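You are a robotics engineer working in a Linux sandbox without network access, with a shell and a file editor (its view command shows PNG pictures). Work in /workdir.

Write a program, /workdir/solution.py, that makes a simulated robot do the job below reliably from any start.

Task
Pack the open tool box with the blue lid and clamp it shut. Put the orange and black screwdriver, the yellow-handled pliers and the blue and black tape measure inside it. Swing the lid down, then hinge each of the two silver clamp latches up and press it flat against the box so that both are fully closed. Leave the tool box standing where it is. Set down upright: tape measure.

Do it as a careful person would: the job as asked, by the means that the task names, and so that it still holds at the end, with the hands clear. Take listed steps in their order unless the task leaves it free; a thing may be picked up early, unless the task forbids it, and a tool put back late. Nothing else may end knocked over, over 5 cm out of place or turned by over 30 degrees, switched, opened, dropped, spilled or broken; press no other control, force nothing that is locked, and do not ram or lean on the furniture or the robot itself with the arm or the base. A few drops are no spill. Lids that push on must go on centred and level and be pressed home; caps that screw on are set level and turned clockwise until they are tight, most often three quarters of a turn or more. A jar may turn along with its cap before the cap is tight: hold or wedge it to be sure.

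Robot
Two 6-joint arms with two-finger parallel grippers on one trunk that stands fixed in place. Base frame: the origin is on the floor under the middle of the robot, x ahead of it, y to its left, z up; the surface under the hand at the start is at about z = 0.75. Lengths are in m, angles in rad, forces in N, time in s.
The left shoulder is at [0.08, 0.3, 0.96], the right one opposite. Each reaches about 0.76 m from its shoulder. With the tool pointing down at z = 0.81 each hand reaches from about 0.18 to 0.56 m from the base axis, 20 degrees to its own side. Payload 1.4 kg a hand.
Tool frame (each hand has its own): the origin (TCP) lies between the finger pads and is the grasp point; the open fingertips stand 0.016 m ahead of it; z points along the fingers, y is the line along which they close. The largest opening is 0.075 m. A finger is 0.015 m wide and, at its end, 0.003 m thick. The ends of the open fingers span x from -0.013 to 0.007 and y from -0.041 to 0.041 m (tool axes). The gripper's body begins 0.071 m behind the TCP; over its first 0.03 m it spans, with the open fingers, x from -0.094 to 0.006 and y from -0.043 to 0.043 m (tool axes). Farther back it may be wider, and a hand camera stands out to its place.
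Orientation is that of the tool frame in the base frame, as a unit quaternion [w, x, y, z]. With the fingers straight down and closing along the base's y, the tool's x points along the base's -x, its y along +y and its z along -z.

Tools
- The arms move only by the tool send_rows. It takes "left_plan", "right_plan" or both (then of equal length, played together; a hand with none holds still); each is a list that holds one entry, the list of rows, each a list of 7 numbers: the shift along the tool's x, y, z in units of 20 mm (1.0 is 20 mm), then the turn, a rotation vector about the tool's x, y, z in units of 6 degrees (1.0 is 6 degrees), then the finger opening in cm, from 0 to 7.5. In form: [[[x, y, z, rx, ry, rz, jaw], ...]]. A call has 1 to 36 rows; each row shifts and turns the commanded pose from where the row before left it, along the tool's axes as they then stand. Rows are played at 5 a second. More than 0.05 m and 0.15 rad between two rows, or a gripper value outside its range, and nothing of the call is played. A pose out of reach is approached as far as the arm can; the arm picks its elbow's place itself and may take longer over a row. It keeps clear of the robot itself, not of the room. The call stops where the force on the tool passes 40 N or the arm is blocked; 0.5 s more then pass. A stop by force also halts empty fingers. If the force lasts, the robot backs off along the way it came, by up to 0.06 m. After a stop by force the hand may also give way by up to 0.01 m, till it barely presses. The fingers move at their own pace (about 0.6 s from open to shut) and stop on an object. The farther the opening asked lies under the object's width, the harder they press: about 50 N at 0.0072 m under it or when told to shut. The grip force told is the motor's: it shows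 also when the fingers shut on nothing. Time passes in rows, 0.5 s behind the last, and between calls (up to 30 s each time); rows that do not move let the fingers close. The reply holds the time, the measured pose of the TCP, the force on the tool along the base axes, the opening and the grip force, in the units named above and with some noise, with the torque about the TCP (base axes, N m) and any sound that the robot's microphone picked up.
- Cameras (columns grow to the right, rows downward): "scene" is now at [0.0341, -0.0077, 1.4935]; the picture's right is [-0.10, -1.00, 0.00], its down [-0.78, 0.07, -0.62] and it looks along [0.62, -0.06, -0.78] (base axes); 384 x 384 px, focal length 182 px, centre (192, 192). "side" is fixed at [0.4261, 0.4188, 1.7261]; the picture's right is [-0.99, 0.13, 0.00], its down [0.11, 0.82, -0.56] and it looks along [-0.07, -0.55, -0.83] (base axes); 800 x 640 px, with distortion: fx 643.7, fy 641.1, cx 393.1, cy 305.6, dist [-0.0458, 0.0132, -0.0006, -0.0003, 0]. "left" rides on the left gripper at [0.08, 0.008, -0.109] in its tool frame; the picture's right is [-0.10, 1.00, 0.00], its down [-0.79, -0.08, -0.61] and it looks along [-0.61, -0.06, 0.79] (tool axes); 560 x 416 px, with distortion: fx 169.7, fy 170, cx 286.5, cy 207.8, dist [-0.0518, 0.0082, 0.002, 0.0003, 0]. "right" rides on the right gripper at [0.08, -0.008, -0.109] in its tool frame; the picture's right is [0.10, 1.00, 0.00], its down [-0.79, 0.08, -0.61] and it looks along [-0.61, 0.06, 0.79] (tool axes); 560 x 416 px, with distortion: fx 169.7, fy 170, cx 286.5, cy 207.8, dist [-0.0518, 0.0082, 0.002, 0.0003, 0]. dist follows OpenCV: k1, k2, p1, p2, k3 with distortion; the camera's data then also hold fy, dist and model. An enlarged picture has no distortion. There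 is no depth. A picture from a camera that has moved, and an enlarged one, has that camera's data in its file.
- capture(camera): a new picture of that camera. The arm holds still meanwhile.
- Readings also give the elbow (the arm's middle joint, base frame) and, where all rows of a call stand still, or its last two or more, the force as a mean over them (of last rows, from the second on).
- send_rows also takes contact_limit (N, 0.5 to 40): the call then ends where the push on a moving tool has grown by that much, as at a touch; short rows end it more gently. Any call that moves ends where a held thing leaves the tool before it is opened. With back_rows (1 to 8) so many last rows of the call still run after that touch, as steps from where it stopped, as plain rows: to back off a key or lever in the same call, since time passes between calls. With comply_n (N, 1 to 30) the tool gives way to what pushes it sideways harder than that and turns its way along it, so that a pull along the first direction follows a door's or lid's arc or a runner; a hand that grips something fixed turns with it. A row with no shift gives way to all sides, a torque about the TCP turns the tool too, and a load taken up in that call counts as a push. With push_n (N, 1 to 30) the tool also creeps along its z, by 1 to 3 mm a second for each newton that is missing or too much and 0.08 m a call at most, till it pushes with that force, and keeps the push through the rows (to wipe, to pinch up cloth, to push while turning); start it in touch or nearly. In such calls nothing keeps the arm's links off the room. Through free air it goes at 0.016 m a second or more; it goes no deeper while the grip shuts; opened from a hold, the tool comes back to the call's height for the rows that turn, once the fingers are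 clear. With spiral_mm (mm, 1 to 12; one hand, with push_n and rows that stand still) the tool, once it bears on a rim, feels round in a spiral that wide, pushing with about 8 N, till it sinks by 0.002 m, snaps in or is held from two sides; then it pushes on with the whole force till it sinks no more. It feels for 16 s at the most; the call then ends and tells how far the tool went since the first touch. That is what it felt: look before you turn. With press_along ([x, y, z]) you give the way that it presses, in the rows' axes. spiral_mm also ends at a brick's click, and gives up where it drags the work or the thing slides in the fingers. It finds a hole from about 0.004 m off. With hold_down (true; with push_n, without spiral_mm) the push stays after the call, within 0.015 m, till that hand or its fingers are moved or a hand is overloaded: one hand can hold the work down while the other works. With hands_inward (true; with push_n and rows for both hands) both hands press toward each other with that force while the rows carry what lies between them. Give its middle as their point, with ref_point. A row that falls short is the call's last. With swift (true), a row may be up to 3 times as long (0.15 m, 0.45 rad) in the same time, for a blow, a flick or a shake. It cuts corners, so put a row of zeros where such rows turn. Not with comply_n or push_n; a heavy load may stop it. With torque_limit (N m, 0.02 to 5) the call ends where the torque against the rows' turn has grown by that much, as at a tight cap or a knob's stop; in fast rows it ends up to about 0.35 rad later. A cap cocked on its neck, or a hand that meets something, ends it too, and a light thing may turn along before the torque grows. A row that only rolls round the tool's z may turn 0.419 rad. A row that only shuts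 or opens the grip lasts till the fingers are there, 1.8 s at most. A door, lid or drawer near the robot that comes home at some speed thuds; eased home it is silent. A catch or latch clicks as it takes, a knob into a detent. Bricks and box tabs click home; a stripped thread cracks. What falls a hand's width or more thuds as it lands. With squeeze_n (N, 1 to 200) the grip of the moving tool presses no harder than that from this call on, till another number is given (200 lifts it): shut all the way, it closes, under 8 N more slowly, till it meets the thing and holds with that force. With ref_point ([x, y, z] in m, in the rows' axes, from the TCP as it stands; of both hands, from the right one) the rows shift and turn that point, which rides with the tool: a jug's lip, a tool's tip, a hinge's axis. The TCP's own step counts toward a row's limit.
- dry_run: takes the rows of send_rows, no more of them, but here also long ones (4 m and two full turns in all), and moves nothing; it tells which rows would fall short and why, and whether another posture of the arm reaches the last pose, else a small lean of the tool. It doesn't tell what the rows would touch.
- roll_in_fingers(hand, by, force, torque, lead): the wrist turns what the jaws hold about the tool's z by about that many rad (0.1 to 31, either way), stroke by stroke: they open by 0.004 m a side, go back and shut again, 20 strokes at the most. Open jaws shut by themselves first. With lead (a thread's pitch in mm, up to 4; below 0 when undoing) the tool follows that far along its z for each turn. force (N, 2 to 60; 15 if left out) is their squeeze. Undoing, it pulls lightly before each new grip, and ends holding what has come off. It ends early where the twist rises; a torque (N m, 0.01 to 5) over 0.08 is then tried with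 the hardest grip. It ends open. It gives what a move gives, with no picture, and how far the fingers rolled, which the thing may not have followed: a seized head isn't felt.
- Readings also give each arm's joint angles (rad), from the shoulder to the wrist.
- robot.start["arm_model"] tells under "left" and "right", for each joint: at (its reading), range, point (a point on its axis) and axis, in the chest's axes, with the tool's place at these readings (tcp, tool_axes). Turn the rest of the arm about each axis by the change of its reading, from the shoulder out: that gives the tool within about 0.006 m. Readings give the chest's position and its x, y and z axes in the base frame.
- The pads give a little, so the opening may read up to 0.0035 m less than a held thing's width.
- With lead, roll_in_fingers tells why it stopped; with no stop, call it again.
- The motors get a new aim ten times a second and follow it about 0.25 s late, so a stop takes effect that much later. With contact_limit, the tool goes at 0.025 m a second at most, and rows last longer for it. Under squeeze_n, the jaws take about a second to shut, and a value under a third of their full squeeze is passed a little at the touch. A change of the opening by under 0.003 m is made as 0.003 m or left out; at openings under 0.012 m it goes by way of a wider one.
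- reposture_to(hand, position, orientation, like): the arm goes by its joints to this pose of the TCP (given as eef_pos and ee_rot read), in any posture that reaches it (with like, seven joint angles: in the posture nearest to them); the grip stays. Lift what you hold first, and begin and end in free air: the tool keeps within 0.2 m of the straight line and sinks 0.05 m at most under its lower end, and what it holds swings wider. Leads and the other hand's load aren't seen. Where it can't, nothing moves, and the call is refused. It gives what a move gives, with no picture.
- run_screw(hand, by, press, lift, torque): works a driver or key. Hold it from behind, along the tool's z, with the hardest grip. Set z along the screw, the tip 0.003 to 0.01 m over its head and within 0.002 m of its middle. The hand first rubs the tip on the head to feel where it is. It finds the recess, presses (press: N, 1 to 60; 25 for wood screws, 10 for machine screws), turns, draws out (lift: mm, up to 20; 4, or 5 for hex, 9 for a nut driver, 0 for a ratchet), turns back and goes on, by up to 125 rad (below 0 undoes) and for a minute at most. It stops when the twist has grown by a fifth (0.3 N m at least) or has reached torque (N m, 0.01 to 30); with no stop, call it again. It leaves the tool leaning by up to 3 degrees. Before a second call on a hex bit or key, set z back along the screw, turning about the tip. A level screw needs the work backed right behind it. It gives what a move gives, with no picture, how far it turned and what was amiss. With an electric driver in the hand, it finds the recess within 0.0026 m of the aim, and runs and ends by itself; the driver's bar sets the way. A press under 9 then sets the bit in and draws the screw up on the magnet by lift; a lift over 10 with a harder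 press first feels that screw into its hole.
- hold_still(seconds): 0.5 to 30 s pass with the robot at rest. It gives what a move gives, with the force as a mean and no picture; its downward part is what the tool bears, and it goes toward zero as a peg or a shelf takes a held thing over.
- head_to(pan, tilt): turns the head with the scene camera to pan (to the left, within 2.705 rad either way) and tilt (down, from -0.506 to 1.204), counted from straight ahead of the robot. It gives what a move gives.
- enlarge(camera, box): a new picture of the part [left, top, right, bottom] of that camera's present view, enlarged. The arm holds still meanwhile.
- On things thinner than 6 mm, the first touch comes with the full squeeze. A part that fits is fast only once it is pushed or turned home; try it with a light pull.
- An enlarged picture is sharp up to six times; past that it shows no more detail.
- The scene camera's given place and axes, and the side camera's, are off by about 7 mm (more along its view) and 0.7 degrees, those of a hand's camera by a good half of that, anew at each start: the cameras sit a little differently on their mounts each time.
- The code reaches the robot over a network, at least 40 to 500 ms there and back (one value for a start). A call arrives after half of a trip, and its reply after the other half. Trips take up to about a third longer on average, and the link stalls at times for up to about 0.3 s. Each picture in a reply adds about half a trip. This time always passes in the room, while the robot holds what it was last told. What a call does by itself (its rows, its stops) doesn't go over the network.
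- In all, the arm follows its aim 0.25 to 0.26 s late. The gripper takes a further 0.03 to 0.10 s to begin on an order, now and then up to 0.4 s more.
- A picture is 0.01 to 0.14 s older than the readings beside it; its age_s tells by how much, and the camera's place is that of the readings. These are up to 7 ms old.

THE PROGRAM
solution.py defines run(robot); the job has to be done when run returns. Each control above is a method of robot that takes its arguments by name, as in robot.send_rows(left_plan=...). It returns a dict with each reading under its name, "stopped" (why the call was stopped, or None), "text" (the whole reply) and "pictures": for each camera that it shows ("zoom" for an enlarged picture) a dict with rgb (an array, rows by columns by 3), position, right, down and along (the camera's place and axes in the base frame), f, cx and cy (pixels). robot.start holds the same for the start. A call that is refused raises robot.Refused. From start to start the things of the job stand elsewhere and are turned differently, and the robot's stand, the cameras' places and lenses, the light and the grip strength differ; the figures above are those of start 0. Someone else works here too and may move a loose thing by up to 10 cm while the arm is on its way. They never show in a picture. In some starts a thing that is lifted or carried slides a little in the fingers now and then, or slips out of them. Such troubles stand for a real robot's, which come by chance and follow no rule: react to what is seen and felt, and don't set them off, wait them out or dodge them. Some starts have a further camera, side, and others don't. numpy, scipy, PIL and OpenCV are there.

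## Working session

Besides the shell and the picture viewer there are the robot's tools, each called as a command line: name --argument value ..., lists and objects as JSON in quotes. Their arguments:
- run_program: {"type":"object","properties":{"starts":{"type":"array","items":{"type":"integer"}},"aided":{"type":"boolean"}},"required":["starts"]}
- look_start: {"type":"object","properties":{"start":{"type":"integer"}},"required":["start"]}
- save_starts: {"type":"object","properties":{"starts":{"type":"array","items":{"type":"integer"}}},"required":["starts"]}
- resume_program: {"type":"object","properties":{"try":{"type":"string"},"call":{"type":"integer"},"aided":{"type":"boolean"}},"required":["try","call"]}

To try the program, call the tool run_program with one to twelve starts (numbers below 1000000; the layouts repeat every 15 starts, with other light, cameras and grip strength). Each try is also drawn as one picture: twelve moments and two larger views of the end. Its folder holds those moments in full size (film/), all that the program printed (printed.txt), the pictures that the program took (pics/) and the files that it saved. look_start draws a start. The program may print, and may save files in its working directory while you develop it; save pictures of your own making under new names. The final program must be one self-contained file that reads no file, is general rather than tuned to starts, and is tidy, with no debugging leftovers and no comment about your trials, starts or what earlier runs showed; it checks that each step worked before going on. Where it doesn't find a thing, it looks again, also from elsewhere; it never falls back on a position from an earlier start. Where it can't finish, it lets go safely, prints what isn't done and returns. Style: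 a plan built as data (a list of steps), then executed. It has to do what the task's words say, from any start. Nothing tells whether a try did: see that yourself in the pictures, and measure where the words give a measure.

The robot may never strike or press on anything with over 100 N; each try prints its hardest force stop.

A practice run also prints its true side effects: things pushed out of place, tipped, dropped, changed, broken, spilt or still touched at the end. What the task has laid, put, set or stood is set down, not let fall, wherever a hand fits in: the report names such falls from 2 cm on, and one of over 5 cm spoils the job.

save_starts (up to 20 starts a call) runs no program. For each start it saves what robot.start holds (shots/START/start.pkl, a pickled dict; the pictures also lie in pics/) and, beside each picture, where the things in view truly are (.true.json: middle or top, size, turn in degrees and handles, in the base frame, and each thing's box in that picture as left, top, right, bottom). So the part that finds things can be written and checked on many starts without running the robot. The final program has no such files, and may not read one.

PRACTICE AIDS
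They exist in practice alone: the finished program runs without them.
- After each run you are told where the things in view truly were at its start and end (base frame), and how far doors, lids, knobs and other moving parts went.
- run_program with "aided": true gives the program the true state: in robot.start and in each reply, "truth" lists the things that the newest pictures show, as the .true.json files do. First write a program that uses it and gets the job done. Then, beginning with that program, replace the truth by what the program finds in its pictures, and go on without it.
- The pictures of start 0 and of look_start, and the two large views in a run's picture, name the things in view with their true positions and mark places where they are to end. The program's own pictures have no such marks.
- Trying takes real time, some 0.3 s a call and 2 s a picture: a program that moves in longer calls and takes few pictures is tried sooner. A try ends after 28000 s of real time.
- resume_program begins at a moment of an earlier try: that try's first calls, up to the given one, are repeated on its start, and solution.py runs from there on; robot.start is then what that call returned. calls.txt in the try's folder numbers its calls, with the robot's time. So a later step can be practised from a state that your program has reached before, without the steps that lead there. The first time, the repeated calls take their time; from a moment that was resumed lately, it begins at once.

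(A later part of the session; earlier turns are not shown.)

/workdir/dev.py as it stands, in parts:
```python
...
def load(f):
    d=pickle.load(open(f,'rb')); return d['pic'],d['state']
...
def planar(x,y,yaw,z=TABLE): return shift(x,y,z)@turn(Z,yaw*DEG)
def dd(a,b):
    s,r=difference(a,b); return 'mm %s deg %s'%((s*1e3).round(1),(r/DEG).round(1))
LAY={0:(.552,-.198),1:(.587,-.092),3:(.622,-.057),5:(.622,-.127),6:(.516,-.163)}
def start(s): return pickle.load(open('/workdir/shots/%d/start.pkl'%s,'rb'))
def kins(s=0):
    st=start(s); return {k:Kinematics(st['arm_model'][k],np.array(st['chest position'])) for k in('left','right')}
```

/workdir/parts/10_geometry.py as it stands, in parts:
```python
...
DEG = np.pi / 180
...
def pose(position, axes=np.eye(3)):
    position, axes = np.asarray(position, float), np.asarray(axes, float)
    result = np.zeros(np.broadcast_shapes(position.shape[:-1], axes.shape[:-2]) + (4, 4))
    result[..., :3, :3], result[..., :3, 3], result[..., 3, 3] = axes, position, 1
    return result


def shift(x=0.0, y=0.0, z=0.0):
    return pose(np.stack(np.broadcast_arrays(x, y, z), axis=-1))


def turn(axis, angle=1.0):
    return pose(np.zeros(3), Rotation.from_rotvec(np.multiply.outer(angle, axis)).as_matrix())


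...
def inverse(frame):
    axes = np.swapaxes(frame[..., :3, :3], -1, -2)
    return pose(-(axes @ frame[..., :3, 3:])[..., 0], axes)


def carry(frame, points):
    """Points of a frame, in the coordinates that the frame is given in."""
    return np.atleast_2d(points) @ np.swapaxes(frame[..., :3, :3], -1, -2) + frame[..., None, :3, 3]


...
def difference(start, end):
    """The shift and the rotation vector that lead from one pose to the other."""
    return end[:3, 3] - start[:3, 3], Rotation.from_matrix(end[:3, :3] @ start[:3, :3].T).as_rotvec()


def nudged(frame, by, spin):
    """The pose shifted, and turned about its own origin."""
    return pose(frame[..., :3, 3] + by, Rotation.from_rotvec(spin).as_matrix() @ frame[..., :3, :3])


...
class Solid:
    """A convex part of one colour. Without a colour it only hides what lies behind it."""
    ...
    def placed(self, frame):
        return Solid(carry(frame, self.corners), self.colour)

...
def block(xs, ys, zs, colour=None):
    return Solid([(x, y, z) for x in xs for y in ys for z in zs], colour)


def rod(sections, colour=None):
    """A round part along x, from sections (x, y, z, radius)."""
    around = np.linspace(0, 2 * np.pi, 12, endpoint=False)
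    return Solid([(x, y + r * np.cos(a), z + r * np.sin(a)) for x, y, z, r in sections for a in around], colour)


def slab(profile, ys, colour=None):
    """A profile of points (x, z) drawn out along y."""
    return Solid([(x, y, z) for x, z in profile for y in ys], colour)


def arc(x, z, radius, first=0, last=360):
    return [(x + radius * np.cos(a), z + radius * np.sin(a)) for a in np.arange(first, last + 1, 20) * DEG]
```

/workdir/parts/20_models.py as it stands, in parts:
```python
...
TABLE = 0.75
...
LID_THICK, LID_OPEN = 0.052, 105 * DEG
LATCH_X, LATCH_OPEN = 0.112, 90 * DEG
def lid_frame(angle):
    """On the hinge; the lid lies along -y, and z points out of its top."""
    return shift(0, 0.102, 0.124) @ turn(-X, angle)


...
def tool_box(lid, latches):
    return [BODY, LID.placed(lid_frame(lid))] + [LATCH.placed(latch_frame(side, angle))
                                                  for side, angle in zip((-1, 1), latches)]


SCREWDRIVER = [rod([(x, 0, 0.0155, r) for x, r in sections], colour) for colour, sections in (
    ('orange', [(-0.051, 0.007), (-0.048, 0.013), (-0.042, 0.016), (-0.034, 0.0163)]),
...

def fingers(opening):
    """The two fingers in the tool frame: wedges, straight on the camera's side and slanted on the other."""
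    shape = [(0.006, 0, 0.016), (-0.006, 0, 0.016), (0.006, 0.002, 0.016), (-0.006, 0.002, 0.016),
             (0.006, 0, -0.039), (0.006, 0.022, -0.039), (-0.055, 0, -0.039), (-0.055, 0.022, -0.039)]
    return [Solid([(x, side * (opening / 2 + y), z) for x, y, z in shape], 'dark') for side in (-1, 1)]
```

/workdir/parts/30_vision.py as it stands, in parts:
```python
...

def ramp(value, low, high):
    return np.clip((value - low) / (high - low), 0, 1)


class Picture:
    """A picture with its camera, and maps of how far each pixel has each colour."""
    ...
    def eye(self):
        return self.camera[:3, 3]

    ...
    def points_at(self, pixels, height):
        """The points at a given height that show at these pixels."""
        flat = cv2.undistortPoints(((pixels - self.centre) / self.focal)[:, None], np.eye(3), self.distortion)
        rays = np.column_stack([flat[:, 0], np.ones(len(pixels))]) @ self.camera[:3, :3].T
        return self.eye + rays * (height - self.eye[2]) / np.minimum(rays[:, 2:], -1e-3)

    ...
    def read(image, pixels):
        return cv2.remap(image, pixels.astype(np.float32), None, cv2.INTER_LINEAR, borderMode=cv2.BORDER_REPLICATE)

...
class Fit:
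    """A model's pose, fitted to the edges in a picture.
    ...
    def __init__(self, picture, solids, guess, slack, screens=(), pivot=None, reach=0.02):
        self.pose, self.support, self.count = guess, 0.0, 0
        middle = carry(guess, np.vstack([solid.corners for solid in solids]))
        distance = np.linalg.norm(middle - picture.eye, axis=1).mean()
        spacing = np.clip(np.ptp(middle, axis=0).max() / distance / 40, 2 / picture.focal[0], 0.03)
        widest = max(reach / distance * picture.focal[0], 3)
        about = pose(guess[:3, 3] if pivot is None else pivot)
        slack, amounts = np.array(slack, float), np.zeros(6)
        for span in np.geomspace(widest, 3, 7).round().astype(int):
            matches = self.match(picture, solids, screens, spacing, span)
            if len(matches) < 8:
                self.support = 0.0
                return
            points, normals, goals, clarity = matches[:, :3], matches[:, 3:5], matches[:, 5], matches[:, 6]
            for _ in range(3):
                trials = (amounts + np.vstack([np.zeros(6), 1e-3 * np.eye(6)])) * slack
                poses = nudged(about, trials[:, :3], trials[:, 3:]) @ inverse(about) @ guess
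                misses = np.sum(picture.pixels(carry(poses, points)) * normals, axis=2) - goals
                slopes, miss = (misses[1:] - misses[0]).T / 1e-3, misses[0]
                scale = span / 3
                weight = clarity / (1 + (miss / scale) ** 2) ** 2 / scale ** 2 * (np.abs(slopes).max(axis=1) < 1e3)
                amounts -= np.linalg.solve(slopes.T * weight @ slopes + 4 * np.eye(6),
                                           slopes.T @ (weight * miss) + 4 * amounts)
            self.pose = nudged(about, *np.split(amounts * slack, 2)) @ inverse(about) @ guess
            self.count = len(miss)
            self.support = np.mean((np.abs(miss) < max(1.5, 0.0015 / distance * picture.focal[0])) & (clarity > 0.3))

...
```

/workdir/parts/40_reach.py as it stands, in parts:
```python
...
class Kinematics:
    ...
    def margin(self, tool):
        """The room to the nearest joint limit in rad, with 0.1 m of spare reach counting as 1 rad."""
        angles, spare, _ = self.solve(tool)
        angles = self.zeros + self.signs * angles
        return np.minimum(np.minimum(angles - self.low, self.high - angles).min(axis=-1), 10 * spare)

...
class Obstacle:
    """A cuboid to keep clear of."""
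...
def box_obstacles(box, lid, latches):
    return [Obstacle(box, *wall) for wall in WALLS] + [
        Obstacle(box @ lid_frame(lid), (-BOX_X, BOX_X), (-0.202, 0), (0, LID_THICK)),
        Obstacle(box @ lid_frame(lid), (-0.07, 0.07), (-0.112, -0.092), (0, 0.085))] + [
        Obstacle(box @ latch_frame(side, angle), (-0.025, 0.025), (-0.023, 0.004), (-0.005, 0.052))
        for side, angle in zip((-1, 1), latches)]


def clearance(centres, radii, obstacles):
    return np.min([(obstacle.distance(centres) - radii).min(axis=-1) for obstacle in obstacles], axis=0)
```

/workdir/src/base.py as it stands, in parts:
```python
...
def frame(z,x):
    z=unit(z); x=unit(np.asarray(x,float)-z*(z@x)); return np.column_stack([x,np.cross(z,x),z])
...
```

View /workdir/v/a.png

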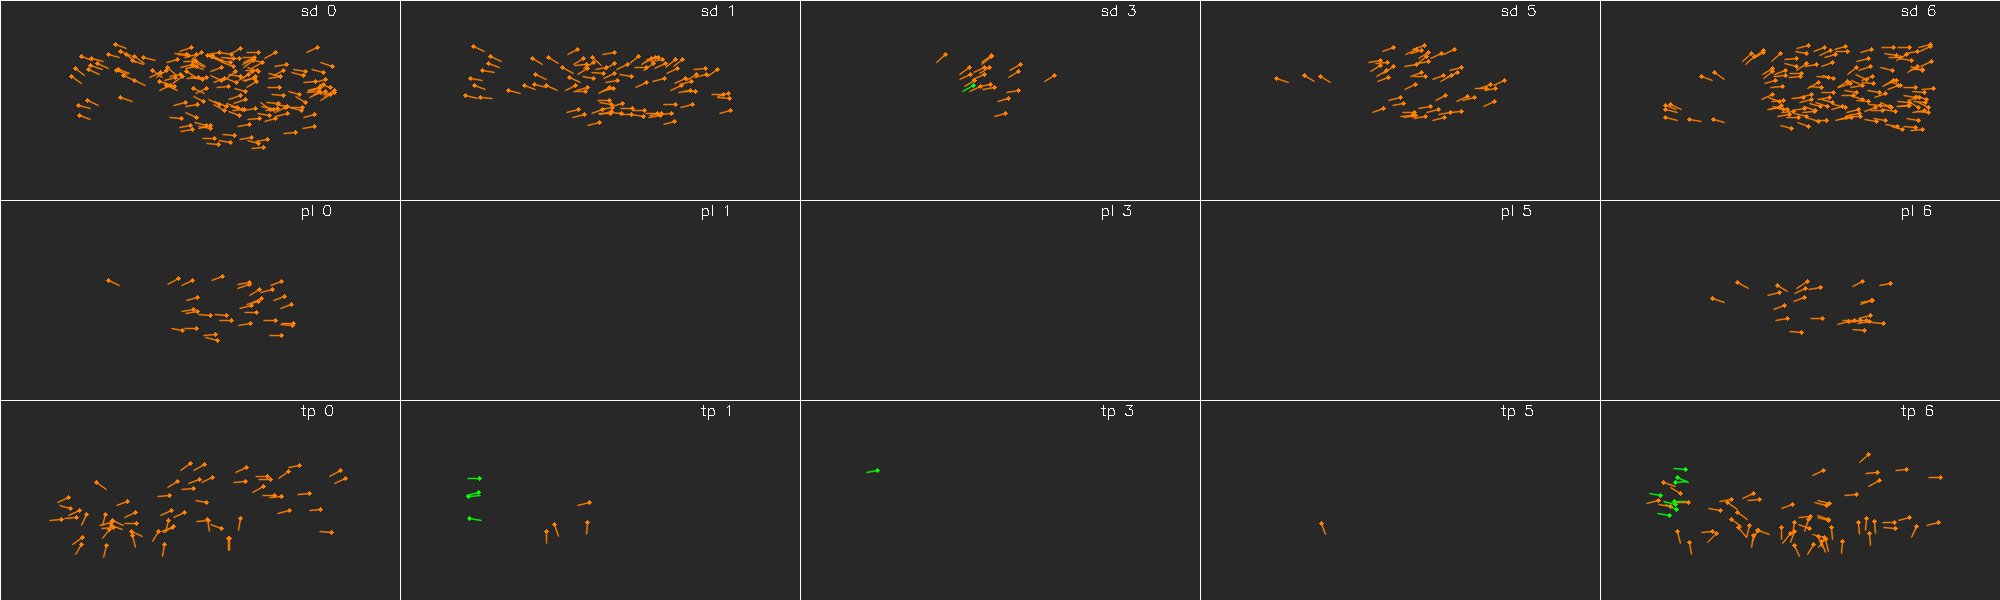

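```bash
cd /workdir && cat > t.py <<'E'
from dev import *
K=kins(); rng=np.random.default_rng(0)
rel={'sd':shift(-.23,-.144)@turn(Z,-np.pi/2),'pl':shift(-.236,.2)@turn(Z,-np.pi/2),'tp':shift(-.2305,0)@turn(Z,-np.pi/2)}
balls={'sd':np.array([(x,0,.0155,.017) for x in(-.035,-.01,.015,.038)]+[(x,0,.0155,.006) for x in(.07,.09,.11,.13,.147)]),
 'pl':np.array([(x,y,.008,.008) for x in(-.08,-.06,-.04,-.02) for y in(-.018,.018)]+[(0,0,.008,.022),(.03,0,.008,.014),(.055,0,.008,.014),(.076,0,.008,.009)]),
 'tp':np.array([(x,0,z,.022) for x in(-.018,.018) for z in(.018,.045)])}
def room(k,T,w,obs):
    c,r=k.balls(T,w); return np.minimum(clearance(c,r,obs),np.where(r>.009,c[...,2]-TABLE-r+.01,1).min(-1))
for name,leanmax,rollmax,pitchmax,wp,wr in (('pl',5,10,8,.065,.055),('pl',12,15,8,.05,.04),('tp',20,6,6,.075,.05),('sd',15,25,6,.06,.045)):
  for s in LAY:
    B=planar(*LAY[s],-45); obs=box_obstacles(B,LID_OPEN,(LATCH_OPEN,)*2)+[PLATFORM]; T=B@rel[name]
    oth=[Obstacle(B@rel['tp'],(-.036,.036),(-.02,.02),(0,.07))] if name!='tp' else []
    for side,k in K.items():
      for flip in(0,np.pi):
        lo=np.array([-45*DEG,-leanmax*DEG,-.19,-.09,-np.pi,-rollmax*DEG,-pitchmax*DEG]); hi=-lo
        if name=='tp': lo[1]=17*DEG; hi[1]=21*DEG
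        def ev(p):
            tilt,lean,u,v,yaw,roll,pitch=p.T; h={'sd':.019,'pl':.018,'tp':.05}[name]
            G=shift(0,0,h)@turn(Y,tilt)@turn(Z,flip)@DOWN
            if name=='tp': e=shift(0,-.016,0); pick=T@e@turn(X,lean)@inverse(e)@G
            else: G=shift(0,0,h)@turn(X,lean)@shift(0,0,-h)@G; pick=T@G
            P=B@shift(u,v,.004)@turn(Z,yaw); Q=P@shift(z=.01)@turn(Y,pitch)@turn(X,roll)@shift(z=-.01)@G
            return np.c_[k.margin(pick)/.2,k.margin(Q)/.2,(room(k,pick,wp,obs+oth)+(.008 if name=='tp' else 0))/.012,room(k,Q,wr,obs)/.015,clearance(carry(P,balls[name][:,:3]),balls[name][:,3],obs)/.015]
        p=rng.uniform(lo,hi,(2500,7)); sc=ev(p).min(1)
        for it in range(9):
            i=np.argsort(-sc)[:40]; q=np.clip(np.repeat(p[i],12,0)+rng.normal(size=(480,7))*(hi-lo)*np.array([1,2,1,1,.5,2,2])*.1*.75**it,lo,hi)
            p=np.vstack([p[i],q]); sc=np.r_[sc[i],ev(q).min(1)]
        b=p[sc.argmax()]
        if sc.max()>0: print(name,s,side,'flip',int(flip>0),'score %.2f'%sc.max(),ev(b[None])[0].round(1),'tilt,lean',(b[:2]/DEG).round(),'uv',b[2:4].round(3),'yaw,roll,pitch',(b[4:]/DEG).round())
  print()
E
time python3 t.py
```

```text
pl 0 left flip 1 score 0.04 [0.1 0.  1.3 0.  0.3] tilt,lean [-12.   4.] uv [-0.081 -0.017] yaw,roll,pitch [-59.   8.  -0.]
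pl 6 left flip 1 score 0.14 [1.2 0.2 1.5 0.1 0.2] tilt,lean [-21.   5.] uv [-0.072 -0.02 ] yaw,roll,pitch [-59.   9.   7.]

pl 0 left flip 1 score 0.10 [0.9 0.2 2.6 0.1 0.1] tilt,lean [-16.  11.] uv [-0.064 -0.02 ] yaw,roll,pitch [-60.   5.   1.]
pl 1 left flip 1 score 0.30 [0.6 0.3 2.7 0.3 0.5] tilt,lean [-9. 12.] uv [-0.069 -0.019] yaw,roll,pitch [-52.  -1.  -5.]
pl 6 left flip 1 score 0.09 [2.4 0.1 1.8 0.1 0.1] tilt,lean [-14.   7.] uv [-0.02 -0.02] yaw,roll,pitch [-60.  14.  -5.]

tp 0 left flip 0 score 1.05 [2.3 1.1 1.1 1.1 2. ] tilt,lean [-21.  20.] uv [-0.126 -0.015] yaw,roll,pitch [-0. -4. -5.]
tp 0 left flip 1 score 1.06 [2.1 1.1 1.1 1.1 1.9] tilt,lean [23. 21.] uv [-0.127  0.014] yaw,roll,pitch [-179.    2.    2.]
tp 0 right flip 1 score 1.16 [2.7 1.6 1.2 1.6 1.5] tilt,lean [ 0. 21.] uv [-0.007 -0.034] yaw,roll,pitch [-98.  -4.   5.]
tp 1 left flip 0 score 1.15 [1.4 1.2 1.2 1.2 1.2] tilt,lean [-8. 21.] uv [-0.139 -0.004] yaw,roll,pitch [-8.  3. -4.]
tp 1 left flip 1 score 1.15 [3.5 1.6 1.2 1.2 1.6] tilt,lean [21. 21.] uv [-0.133 -0.007] yaw,roll,pitch [-167.    4.   -3.]
tp 1 right flip 1 score 1.15 [2.6 1.6 1.2 1.3 1.2] tilt,lean [23. 21.] uv [-0.06  -0.037] yaw,roll,pitch [-83.  -3.  -6.]
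tp 3 left flip 0 score 0.84 [0.8 0.8 0.9 1.  1. ] tilt,lean [-6. 19.] uv [-0.141 -0.012] yaw,roll,pitch [-10.   1.  -6.]
tp 3 left flip 1 score 1.15 [4.1 1.5 1.2 1.2 1.4] tilt,lean [23. 21.] uv [-0.135 -0.025] yaw,roll,pitch [-180.    3.   -4.]
tp 3 right flip 1 score 0.97 [1.1 1.5 1.  1.  1.9] tilt,lean [26. 20.] uv [-0.028 -0.027] yaw,roll,pitch [-91.   5.   1.]
tp 5 left flip 0 score 0.97 [1.  1.1 1.  1.  2.1] tilt,lean [-21.  20.] uv [-0.125  0.008] yaw,roll,pitch [ 1.  3. -6.]
tp 5 left flip 1 score 1.03 [3.3 1.  1.1 1.  1.9] tilt,lean [25. 21.] uv [-0.128 -0.018] yaw,roll,pitch [-180.    0.    1.]
tp 5 right flip 1 score 1.15 [3.1 1.8 1.2 1.2 1.3] tilt,lean [23. 21.] uv [-0.043 -0.037] yaw,roll,pitch [-88.   4.  -3.]
tp 6 left flip 0 score 1.15 [2.2 2.7 1.2 1.2 1.5] tilt,lean [-22.  21.] uv [-0.133  0.015] yaw,roll,pitch [-1.  6.  2.]
tp 6 left flip 1 score 1.15 [2.  1.7 1.2 1.2 1.5] tilt,lean [23. 21.] uv [-0.133  0.007] yaw,roll,pitch [-180.   -4.   -6.]
tp 6 right flip 1 score 1.16 [2.3 3.3 1.2 1.2 3.1] tilt,lean [-0. 21.] uv [-0.111 -0.019] yaw,roll,pitch [-166.   -5.   -6.]

sd 0 left flip 0 score 0.25 [0.3 0.3 0.6 0.4 0.2] tilt,lean [20.  4.] uv [-0.072 -0.044] yaw,roll,pitch [117. -19.   1.]
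sd 0 right flip 1 score 1.18 [1.2 3.9 1.2 1.6 2.6] tilt,lean [ 43. -13.] uv [ 0.059 -0.021] yaw,roll,pitch [-168.   21.   -6.]
sd 1 left flip 0 score 0.67 [1.3 0.7 1.2 0.7 0.7] tilt,lean [34. -8.] uv [-0.036 -0.04 ] yaw,roll,pitch [125. -10.  -4.]
sd 1 left flip 1 score 0.77 [0.8 1.1 0.8 1.  2.5] tilt,lean [40. -8.] uv [-0.015  0.023] yaw,roll,pitch [-159.    4.    4.]
sd 1 right flip 1 score 1.58 [2.8 1.8 1.6 2.3 3.2] tilt,lean [45. 15.] uv [0.064 0.02 ] yaw,roll,pitch [-162.  -25.   -6.]
sd 3 left flip 0 score 0.73 [3.6 0.7 2.1 0.7 0.8] tilt,lean [29.  3.] uv [-0.023 -0.04 ] yaw,roll,pitch [127. -20.   1.]
sd 3 left flip 1 score 1.20 [1.2 1.4 1.2 1.2 2.6] tilt,lean [44. -6.] uv [0.    0.027] yaw,roll,pitch [171. -18.   2.]
sd 3 right flip 1 score 1.49 [3.8 1.5 1.5 1.6 3. ] tilt,lean [45. 13.] uv [-0.004  0.012] yaw,roll,pitch [-165.  -24.   -1.]
sd 5 left flip 0 score 0.39 [2.5 0.4 1.8 0.4 0.5] tilt,lean [19.  4.] uv [-0.064 -0.04 ] yaw,roll,pitch [124. -19.   3.]
sd 5 left flip 1 score 0.63 [0.6 0.7 1.2 0.7 1.9] tilt,lean [43. -1.] uv [-0.011  0.01 ] yaw,roll,pitch [159. -23.   6.]
sd 5 right flip 1 score 1.58 [2.7 1.9 1.6 1.6 3.6] tilt,lean [45. 15.] uv [0.053 0.013] yaw,roll,pitch [-161.  -24.   -1.]
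sd 6 left flip 0 score 0.18 [0.8 0.2 0.2 0.2 0.2] tilt,lean [15. -8.] uv [-0.012 -0.043] yaw,roll,pitch [117.  -9.   3.]
sd 6 right flip 1 score 0.96 [1.  2.  1.  1.1 3. ] tilt,lean [ 42. -15.] uv [-0.072  0.018] yaw,roll,pitch [-26.  19.   2.]

real	1m2.732s
user	0m54.598s
sys	0m2.891s
```

```bash
cd /workdir && cat > t2.py <<'E'
exec(open('t.py').read().split('for name,leanmax')[0])
name='pl'
fam={'both':((-.03,.008),0,5,.06,.055),'head':((.04,.06),0,10,.045,.04),'outer':((-.05,-.01),-.018,18,.03,.03),'inner':((-.05,-.01),.018,18,.03,.03)}
for fn,(xr,y,leanmax,wp,wr) in fam.items():
 for mode in('pick','direct'):
  for s in LAY:
    B=planar(*LAY[s],-45); obs=box_obstacles(B,LID_OPEN,(LATCH_OPEN,)*2)+[PLATFORM]; T=B@rel[name]
    oth=[Obstacle(B@rel['tp'],(-.036,.036),(-.02,.02),(0,.07))]
    k=K['left']; best=(-9,)
    for flip in(0,np.pi):
        lo=np.array([-45*DEG,-leanmax*DEG,-.19,-.09,-np.pi,-20*DEG,-12*DEG,0]); hi=-lo; lo[7],hi[7]=xr
        def ev(p):
            tilt,lean,u,v,yaw,roll,pitch,x=p.T
            G=shift(x,y,.003)@turn(X,lean)@turn(Y,tilt)@turn(Z,flip)@shift(z=.016)@DOWN; pick=T@G
            a=np.c_[k.margin(pick)/.2,room(k,pick,wp,obs+oth)/.012]
            if mode=='pick': return a
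            P=B@shift(u,v,.004)@turn(Z,yaw); Q=P@shift(z=.004+.08*abs(pitch)+.02*abs(roll))@turn(Y,pitch)@turn(X,roll)@G
            return np.c_[a,k.margin(Q)/.2,room(k,Q,wr,obs)/.015,clearance(carry(P,balls[name][:,:3]),balls[name][:,3],obs)/.015]
        p=rng.uniform(lo,hi,(500 if mode=='pick' else 2500,8)); sc=ev(p).min(1)
        for it in range(4 if mode=='pick' else 9):
            i=np.argsort(-sc)[:40]; q=np.clip(np.repeat(p[i],12,0)+rng.normal(size=(480,8))*(hi-lo)*np.array([1,2,1,1,.5,2,2,2])*.1*.75**it,lo,hi)
            p=np.vstack([p[i],q]); sc=np.r_[sc[i],ev(q).min(1)]
        b=p[sc.argmax()]
        if sc.max()>best[0]: best=sc.max(),(fn,mode,s,'flip',int(flip>0),'score %.2f'%sc.max(),ev(b[None])[0].round(1),'x',b[7].round(3),'tilt,lean',(b[:2]/DEG).round())+(('uv',b[2:4].round(3),'yaw,roll,pitch',(b[4:7]/DEG).round()) if mode!='pick' else ())
    print(*best[1])
E
time python3 t2.py
```

```text
both pick 0 flip 1 score 1.49 [1.5 1.5] x 0.008 tilt,lean [-2.  5.]
both pick 1 flip 1 score 1.40 [1.4 1.4] x -0.004 tilt,lean [5. 5.]
both pick 3 flip 1 score 1.22 [1.2 1.2] x -0.018 tilt,lean [18.  5.]
both pick 5 flip 1 score 0.97 [1. 1.] x -0.03 tilt,lean [23.  5.]
both pick 6 flip 1 score 1.62 [1.6 1.6] x 0.008 tilt,lean [-19.   5.]
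both direct 0 flip 1 score 0.52 [1.7 0.6 0.6 0.5 0.5] x 0.003 tilt,lean [5. 3.] uv [-0.114  0.021] yaw,roll,pitch [148. -18.  12.]
both direct 1 flip 1 score 0.85 [2.  0.9 0.9 0.8 0.9] x 0.008 tilt,lean [7. 5.] uv [-0.03  -0.005] yaw,roll,pitch [-65.  19. -12.]
both direct 3 flip 1 score 0.75 [0.9 1.  1.  0.8 0.8] x 0.008 tilt,lean [10.  5.] uv [-0.05  -0.008] yaw,roll,pitch [-62.  18. -12.]
both direct 5 flip 1 score 0.45 [0.7 0.7 1.6 0.5 0.5] x 0.006 tilt,lean [13.  5.] uv [-0.109  0.001] yaw,roll,pitch [158. -20.  12.]
both direct 6 flip 1 score 0.57 [4.  1.3 2.3 0.6 0.6] x 0.006 tilt,lean [4. 5.] uv [-0.11   0.025] yaw,roll,pitch [154. -20.  11.]
head pick 0 flip 1 score 1.99 [2. 2.] x 0.04 tilt,lean [-14.  10.]
head pick 1 flip 1 score 1.50 [1.5 1.5] x 0.04 tilt,lean [-10.  10.]
head pick 3 flip 1 score 0.77 [0.8 0.8] x 0.04 tilt,lean [-3. 10.]
head pick 5 flip 1 score 0.68 [0.7 0.7] x 0.04 tilt,lean [-2. 10.]
head pick 6 flip 1 score 2.52 [3.3 2.5] x 0.04 tilt,lean [-18.  10.]
head direct 0 flip 1 score 0.81 [0.9 1.9 0.8 0.8 0.9] x 0.056 tilt,lean [-26.  10.] uv [-0.077 -0.005] yaw,roll,pitch [-64.  17.  12.]
head direct 1 flip 1 score 0.96 [1.2 1.4 1.  1.1 1. ] x 0.049 tilt,lean [-14.  10.] uv [-0.079 -0.005] yaw,roll,pitch [-62.  11.  -6.]
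head direct 3 flip 1 score 0.79 [0.8 0.8 1.3 1.2 0.8] x 0.04 tilt,lean [-3. 10.] uv [-0.068 -0.006] yaw,roll,pitch [-64.  14. -11.]
head direct 5 flip 1 score 0.68 [0.7 0.7 0.8 0.8 0.8] x 0.04 tilt,lean [-2. 10.] uv [-0.07  -0.004] yaw,roll,pitch [-65.  20.  -9.]
head direct 6 flip 1 score 0.87 [0.9 1.  0.9 0.9 0.9] x 0.05 tilt,lean [-35.   5.] uv [-0.045 -0.005] yaw,roll,pitch [-64.  19.   9.]
outer pick 0 flip 1 score 3.91 [3.9 3.9] x -0.01 tilt,lean [ 5. 12.]
outer pick 1 flip 1 score 3.82 [3.9 3.8] x -0.021 tilt,lean [13. 12.]
outer pick 3 flip 1 score 3.53 [3.5 3.5] x -0.017 tilt,lean [17. 16.]
outer pick 5 flip 1 score 3.47 [3.5 3.5] x -0.01 tilt,lean [14. 18.]
outer pick 6 flip 1 score 3.97 [4.4 4. ] x -0.029 tilt,lean [ 0. 10.]
outer direct 0 flip 0 score 0.36 [0.4 0.4 0.4 0.5 0.6] x -0.03 tilt,lean [-3.  3.] uv [-0.122  0.002] yaw,roll,pitch [ 88. -20.  11.]
outer direct 1 flip 1 score 1.51 [5.7 1.5 1.6 1.6 2.8] x -0.035 tilt,lean [38. 18.] uv [-0.015 -0.029] yaw,roll,pitch [-169.  -11.   12.]
outer direct 3 flip 1 score 1.78 [5.9 1.8 1.8 1.8 2.5] x -0.047 tilt,lean [42. 18.] uv [-0.023 -0.025] yaw,roll,pitch [-161.   -9.   12.]
outer direct 5 flip 1 score -0.10 [ 5.1 -0.1  2.1 -0.1  0. ] x -0.017 tilt,lean [44. 18.] uv [-0.122 -0.048] yaw,roll,pitch [-149.  -15.  -10.]
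outer direct 6 flip 1 score 0.46 [1.6 1.8 0.5 0.5 0.5] x -0.014 tilt,lean [-27.  13.] uv [ 0.043 -0.017] yaw,roll,pitch [-55.  18.  12.]
inner pick 0 flip 1 score 2.57 [2.6 2.6] x -0.01 tilt,lean [-4. 18.]
inner pick 1 flip 1 score 2.32 [2.3 2.3] x -0.01 tilt,lean [ 2. 18.]
inner pick 3 flip 1 score 1.93 [1.9 1.9] x -0.01 tilt,lean [11. 18.]
inner pick 5 flip 1 score 1.86 [1.9 1.9] x -0.01 tilt,lean [12. 18.]
inner pick 6 flip 1 score 2.88 [2.9 2.9] x -0.043 tilt,lean [-9. 18.]
inner direct 0 flip 0 score 0.31 [0.3 0.4 1.  0.4 0.3] x -0.049 tilt,lean [-1. 18.] uv [-0.092  0.01 ] yaw,roll,pitch [-50.  20.   7.]
inner direct 1 flip 1 score 0.86 [4.9 0.9 0.9 0.9 2.1] x -0.042 tilt,lean [28. 18.] uv [-0.055  0.006] yaw,roll,pitch [-155.  -14.   12.]
inner direct 3 flip 1 score 0.82 [3.4 0.9 0.9 0.8 1.2] x -0.049 tilt,lean [30. 18.] uv [-0.065  0.015] yaw,roll,pitch [-150.   -8.   11.]
inner direct 5 flip 1 score 0.39 [0.5 1.5 0.5 0.4 0.5] x -0.01 tilt,lean [ 7. 14.] uv [-0.042 -0.013] yaw,roll,pitch [-61.  18. -12.]
inner direct 6 flip 1 score 0.33 [4.  1.  0.4 0.3 0.3] x -0.047 tilt,lean [ 8. 12.] uv [-0.071 -0.04 ] yaw,roll,pitch [-147.   20.   10.]
real	0m34.910s
user	0m31.992s
sys	0m1.652s
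```

```bash
cd /workdir
python3 - <<'E'
import re
p='/workdir/parts/20_models.py'; s=open(p).read()
i=s.index('SCREWDRIVER = [rod'); j=s.index('def fingers')
s=s[:i]+'''@dataclass(frozen=True, eq=False)
class Thing:
    """A thing to pack. It is gripped across y, near its origin."""
    name: str
    solids: list
    mark: tuple         # the colour that gives it away, and the middle of that colour
    balls: list         # (x, y, z, radius) of balls that cover it
    width: float        # between the closed fingers
    opening: float      # of the fingers, on the way in
    tip_height: float   # of the fingertips when they grip
    lean: float         # how far the hand may lean sideways when it grips
    rock: float         # how far the thing may lean sideways when it is set down
    upright: bool = False


SCREWDRIVER = Thing(
    'screwdriver',
    [rod([(x, 0, 0.0155, radius) for x, radius in sections], colour) for colour, sections in (
        ('orange', [(-0.051, 0.007), (-0.048, 0.013), (-0.042, 0.016), (-0.034, 0.0163)]),
        ('dark', [(-0.034, 0.0163), (0.002, 0.0163), (0.027, 0.0128)]),
        ('orange', [(0.027, 0.0125), (0.045, 0.013), (0.051, 0.009)]),
        (None, [(0.051, 0.003), (0.152, 0.003)]))],
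    mark=('orange', (0, 0, 0.016)),
    balls=[(x, 0, 0.0155, 0.017) for x in (-0.035, -0.01, 0.015, 0.038)]
    + [(x, 0, 0.0155, 0.007) for x in (0.065, 0.085, 0.105, 0.125, 0.146)],
    width=0.031, opening=0.06, tip_height=0.004, lean=12 * DEG, rock=25 * DEG)

PLIERS = Thing(
    'pliers',
    [rod([(x, side * y, 0.008, radius) for x, y, radius in sections], 'yellow')
     for side in (-1, 1) for sections in (
        [(-0.088, 0.0195, 0.005), (-0.084, 0.0195, 0.0065), (-0.04, 0.0195, 0.0068)],
        [(-0.04, 0.0195, 0.0068), (-0.005, 0.015, 0.007), (0.012, 0.0125, 0.0075)])]
    + [block((0.014, 0.085), (-0.012, 0.012), (0.002, 0.013))],
    mark=('yellow', (-0.038, 0, 0.008)),
    balls=[(x, y, 0.008, 0.009) for x in (-0.08, -0.06, -0.04, -0.02, 0) for y in (-0.017, 0.017)]
    + [(x, 0, 0.008, 0.013) for x in (0.025, 0.05, 0.073)],
    width=0.043, opening=0.064, tip_height=0.002, lean=4 * DEG, rock=8 * DEG)

TAPE = Thing(
    'tape measure',
    [slab([(-0.035, 0), (0.035, 0), (0.036, 0.02), *arc(0, 0.033, 0.034, 0, 180)], (-0.016, 0.016), 'dark'),
     slab(arc(0, 0.033, 0.0265), (-0.0185, -0.016), 'azure'),
     slab(arc(0, 0.033, 0.0265), (0.016, 0.0185), 'azure'),
     block((-0.008, 0.008), (-0.008, 0.008), (0.034, 0.038), 'azure').placed(shift(z=0.033) @ turn(Y, 36 * DEG))],
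    mark=('azure', (0, 0, 0.04)),
    balls=[(x, 0, z, 0.022) for x in (-0.018, 0.018) for z in (0.016, 0.044)],
    width=0.033, opening=0.075, tip_height=0.034, lean=20 * DEG, rock=4 * DEG, upright=True)

THINGS = (SCREWDRIVER, PLIERS, TAPE)


'''+s[j:]+'''

def hand_screens(tool, opening):
    """What a hand hides from its own camera, with a little to spare."""
    parts = [Solid([(x, side * (opening / 2 + y), z) for y, z, xs in (
        (-0.003, 0.02, (0.009, -0.008)), (0.006, 0.02, (0.009, -0.008)),
        (-0.003, -0.066, (0.009, -0.09)), (0.034, -0.06, (0.009, -0.09))) for x in xs]) for side in (-1, 1)]
    parts += [block((-0.095, 0.004), (-0.048, 0.048), (-0.105, -0.052)),
              block((-0.076, -0.012), (-0.032, 0.032), (-0.22, -0.1))]
    return [part.placed(tool) for part in parts]
'''
open(p,'w').write(s)
p='/workdir/parts/10_geometry.py'; s=open(p).read()
s='from dataclasses import dataclass\n\n'+s
s=s.replace('''    return end[:3, 3] - start[:3, 3], Rotation.from_matrix(end[:3, :3] @ start[:3, :3].T).as_rotvec()''','''    spin = Rotation.from_matrix(end[..., :3, :3] @ np.swapaxes(start[..., :3, :3], -1, -2))
    return end[..., :3, 3] - start[..., :3, 3], spin.as_rotvec()''')
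s=s.replace('''    return pose(frame[..., :3, 3] + by, Rotation.from_rotvec(spin).as_matrix() @ frame[..., :3, :3])''','''    spin = np.asarray(spin, float)
    axes = Rotation.from_rotvec(spin.reshape(-1, 3)).as_matrix().reshape(spin.shape + (3,))
    return pose(frame[..., :3, 3] + by, axes @ frame[..., :3, :3])''')
open(p,'w').write(s)
p='/workdir/parts/30_vision.py'; s=open(p).read()
s=s.replace('''slopes.T * weight @ slopes + 4 * np.eye(6),
                                           slopes.T @ (weight * miss) + 4 * amounts)''','''slopes.T * weight @ slopes + prior * np.eye(6),
                                           slopes.T @ (weight * miss) + prior * amounts)''').replace("scale = span / 3\n","scale, prior = span / 3, len(miss) / 40\n")
s+='''

def best_fit(picture, solids, guesses, slack, screens=(), pivot=None, reach=0.02):
    """The fit with the most support from several guesses, polished."""
    fits = [Fit(picture, solids, guess, slack, screens, pivot, reach) for guess in guesses]
    best = max(fits, key=lambda fit: fit.support * np.sqrt(fit.count))
    return Fit(picture, solids, best.pose, slack, screens, pivot, reach / 2)


def search_picture(picture, solids, mark, accept, screens=()):
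    """Fits a model that rests on the table to each patch of its mark's colour; gives the best fit."""
    colour, middle = mark
    height = TABLE + middle[2]
    rows, columns = np.nonzero(picture.maps[colour] > 0.6)
    if len(rows) < 8:
        return None
    pixels = np.column_stack([columns, rows])[::1 + len(rows) // 3000].astype(float)
    points = picture.points_at(pixels, height)
    points = points[accept(points)]
    size = np.ptp(np.vstack([solid.corners for solid in solids if solid.colour == colour]), axis=0).max()
    fits = []
    while len(points) >= 8 and len(fits) < 4:
        seeds = points[::1 + len(points) // 100]
        near = np.linalg.norm(points - seeds[:, None], axis=2) < size
        patch = near[near.sum(axis=1).argmax()]
        guesses = pose(points[patch].mean(axis=0)) @ turn(Z, np.arange(12) * 30 * DEG) @ pose(-np.array(middle))
        fits.append(best_fit(picture, solids, guesses, ON_TABLE, screens, reach=0.25 * size))
        points = points[~patch]
    return max(fits, key=lambda fit: fit.support * np.sqrt(fit.count), default=None)
'''
s=s.replace('''def ramp(''','''ON_TABLE = (0.03, 0.03, 0, 0, 0, 0.4)


def ramp(''',1)
open(p,'w').write(s)
E
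cat > t.py <<'E'
from dev import *
ims=[]
for f in sorted(glob.glob('shots/*/start.pkl')):
    s=int(f.split('/')[1]); st=start(s); P=Picture(st['pictures']['scene']); tr=json.load(open(f'shots/{s}/pics/000_scene.true.json')); tr=tr['things'] if isinstance(tr,dict) else tr
    B=planar(*[t for t in tr if 'top' in t and t['name']=='tool box'][0]['top'][:2],-45)
    M=tool_box(LID_OPEN,(LATCH_OPEN,)*2); t=time.time()
    F=search_picture(P,M,('blue',carry(lid_frame(LID_OPEN),[0,-.1,.02])[0]),lambda p:np.linalg.norm(p[:,:2],axis=1)<1.1)
    G=Fit(P,M,F.pose,[.007]*3+[.012]*3,pivot=P.eye)
    print(s,round(F.support,2),round(G.support,2),G.count,dd(B,F.pose),dd(B,G.pose),round(time.time()-t,1))
E
python3 t.py
```

```text
0 0.78 0.78 201 mm [ 3.5 13.  -0. ] deg [0.  0.  1.7] mm [ 3.1 13.2  0.5] deg [0.  0.1 1.7] 0.3
1 0.89 0.89 203 mm [-1.6 -2.9 -0. ] deg [ 0.   0.  -0.1] mm [-1.1 -2.3 -2.3] deg [ 0.1  0.1 -0.1] 0.3
10 0.88 0.89 205 mm [ 7.6  3.5 -0. ] deg [ 0.   0.  -0.1] mm [7.  3.7 0.9] deg [ 0.1  0.  -0.1] 0.3
1001 0.89 0.88 203 mm [ -9.6 -10.7  -0. ] deg [0.  0.  0.6] mm [ -9.3 -10.5  -1. ] deg [0.  0.1 0.6] 0.3
11 0.88 0.89 203 mm [-5.5  9.  -0. ] deg [0.  0.  0.1] mm [-3.4 10.5 -3.8] deg [0.2 0.1 0.1] 0.3
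12 0.88 0.9 201 mm [-2.3 -6.8 -0. ] deg [0.  0.  0.7] mm [-0.4 -5.7 -3.7] deg [0.3 0.1 0.6] 0.5
13 0.89 0.9 202 mm [ 6.1  5.5 -0. ] deg [0.  0.  0.1] mm [ 6.9  6.5 -2.1] deg [0.2 0.1 0.1] 0.3
14 0.82 0.83 201 mm [12.5 -5.7 -0. ] deg [0.  0.  1.7] mm [14.8 -4.2 -3.6] deg [0.3 0.1 1.6] 0.3
15 0.75 0.72 201 mm [-5. -7. -0.] deg [0.  0.  0.6] mm [-5.4 -7.1 -0.6] deg [0.  0.1 0.6] 0.3
16 0.9 0.89 202 mm [ 8.6  4.2 -0. ] deg [0.  0.  0.4] mm [ 9.7  4.9 -2.8] deg [0.2 0.1 0.3] 0.3
17 0.71 0.72 205 mm [16.4  3.8 -0. ] deg [ 0.   0.  -0.8] mm [15.4  3.6  2. ] deg [-0.1 -0.  -0.8] 0.2
18 0.89 0.89 202 mm [-16.7   6.   -0. ] deg [0.  0.  0.4] mm [-14.1   8.   -4.2] deg [0.2 0.1 0.3] 0.3
19 0.9 0.88 203 mm [-1.6 -3.9 -0. ] deg [ 0.   0.  -0.6] mm [-1.3 -3.6 -0.8] deg [ 0.1  0.1 -0.6] 0.3
2 0.81 0.81 204 mm [ 6.5  5.6 -0. ] deg [0.  0.  0.1] mm [ 6.5  5.6 -0.3] deg [0.  0.1 0.1] 0.3
20 0.86 0.89 199 mm [-1.6  2.6 -0. ] deg [0.  0.  1.9] mm [-0.2  3.8 -3.6] deg [0.2 0.1 1.9] 0.3
20002 0.87 0.88 204 mm [-7.2 -4.6 -0. ] deg [0.  0.  0.5] mm [-7.7 -4.4  0.8] deg [0.  0.1 0.5] 0.3
21 0.72 0.71 203 mm [-0.7 -0.4 -0. ] deg [ 0.   0.  -0.3] mm [-1.  -0.4  0.1] deg [ 0.1  0.  -0.4] 0.3
22 0.87 0.89 202 mm [ 2.  -4.2 -0. ] deg [0. 0. 0.] mm [ 3.5 -3.5 -2.8] deg [ 0.2  0.1 -0.1] 0.3
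23 0.78 0.84 200 mm [-7.5 -1.6 -0. ] deg [0.  0.  1.2] mm [-4.1  1.  -5.7] deg [0.3 0.1 1.1] 0.3
24 0.88 0.89 202 mm [11.8  8.6 -0. ] deg [ 0.   0.  -0.4] mm [13.4  9.5 -3.2] deg [ 0.2  0.1 -0.4] 0.3
25 0.89 0.88 202 mm [11.1 -6.2 -0. ] deg [0.  0.  0.3] mm [11.9 -5.5 -2.2] deg [0.1 0.1 0.2] 0.3
26 0.81 0.82 203 mm [ 7.3  6.2 -0. ] deg [0.  0.  0.5] mm [ 7.2  6.1 -0.3] deg [0.  0.  0.5] 0.3
27 0.89 0.89 202 mm [ 3.9 -6.2 -0. ] deg [0.  0.  0.1] mm [ 5.2 -5.5 -2.3] deg [0.1 0.1 0.1] 0.3
28 0.9 0.9 203 mm [ 3.4 -0.3 -0. ] deg [0.  0.  0.5] mm [ 3.4 -0.2  0. ] deg [0.  0.  0.5] 0.3
29 0.85 0.86 205 mm [ 7.5  5.2 -0. ] deg [0.  0.  0.2] mm [6.6 5.5 2.5] deg [-0.  -0.   0.3] 0.3
3 0.78 0.85 201 mm [-3.1 -5.4 -0. ] deg [0.  0.  1.6] mm [-0.2 -3.4 -5. ] deg [0.3 0.1 1.4] 0.3
300003 0.89 0.88 202 mm [-4.5  9.7 -0. ] deg [0.  0.  0.6] mm [-3.8 10.3 -1.8] deg [0.1 0.1 0.5] 0.5
4 0.86 0.89 204 mm [11.5 -2.8 -0. ] deg [0.  0.  0.1] mm [ 9.5 -2.3  4.4] deg [-0.1 -0.   0.1] 0.3
400004 0.84 0.87 205 mm [12.6  1.9 -0. ] deg [0.  0.  0.6] mm [11.4  2.6  3.7] deg [ 0.  -0.   0.6] 0.3
5 0.88 0.89 201 mm [17.1  3.7 -0. ] deg [0.  0.  0.7] mm [17.7  4.  -0.9] deg [0.1 0.1 0.7] 0.3
6 0.8 0.8 203 mm [ 8.   5.6 -0. ] deg [0.  0.  0.9] mm [7.6 5.7 0.5] deg [0.  0.1 0.9] 0.3
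7 0.83 0.89 202 mm [-8.3  6.1 -0. ] deg [0.  0.  0.3] mm [-4.6  8.  -5. ] deg [0.3 0.1 0.1] 0.3
8 0.83 0.84 202 mm [-14.3  -5.7  -0. ] deg [0.  0.  1.2] mm [-12.7  -4.5  -4.3] deg [0.2 0.1 1.1] 0.3
9 0.89 0.9 203 mm [-14.8   5.5  -0. ] deg [0.  0.  0.3] mm [-14.1   6.4  -2.3] deg [0.2 0.1 0.3] 0.3
999999 0.57 0.58 203 mm [-19.9   1.4  -0. ] deg [ 0.   0.  -0.6] mm [-18.5   2.4  -2.4] deg [ 0.1  0.  -0.7] 0.3
```

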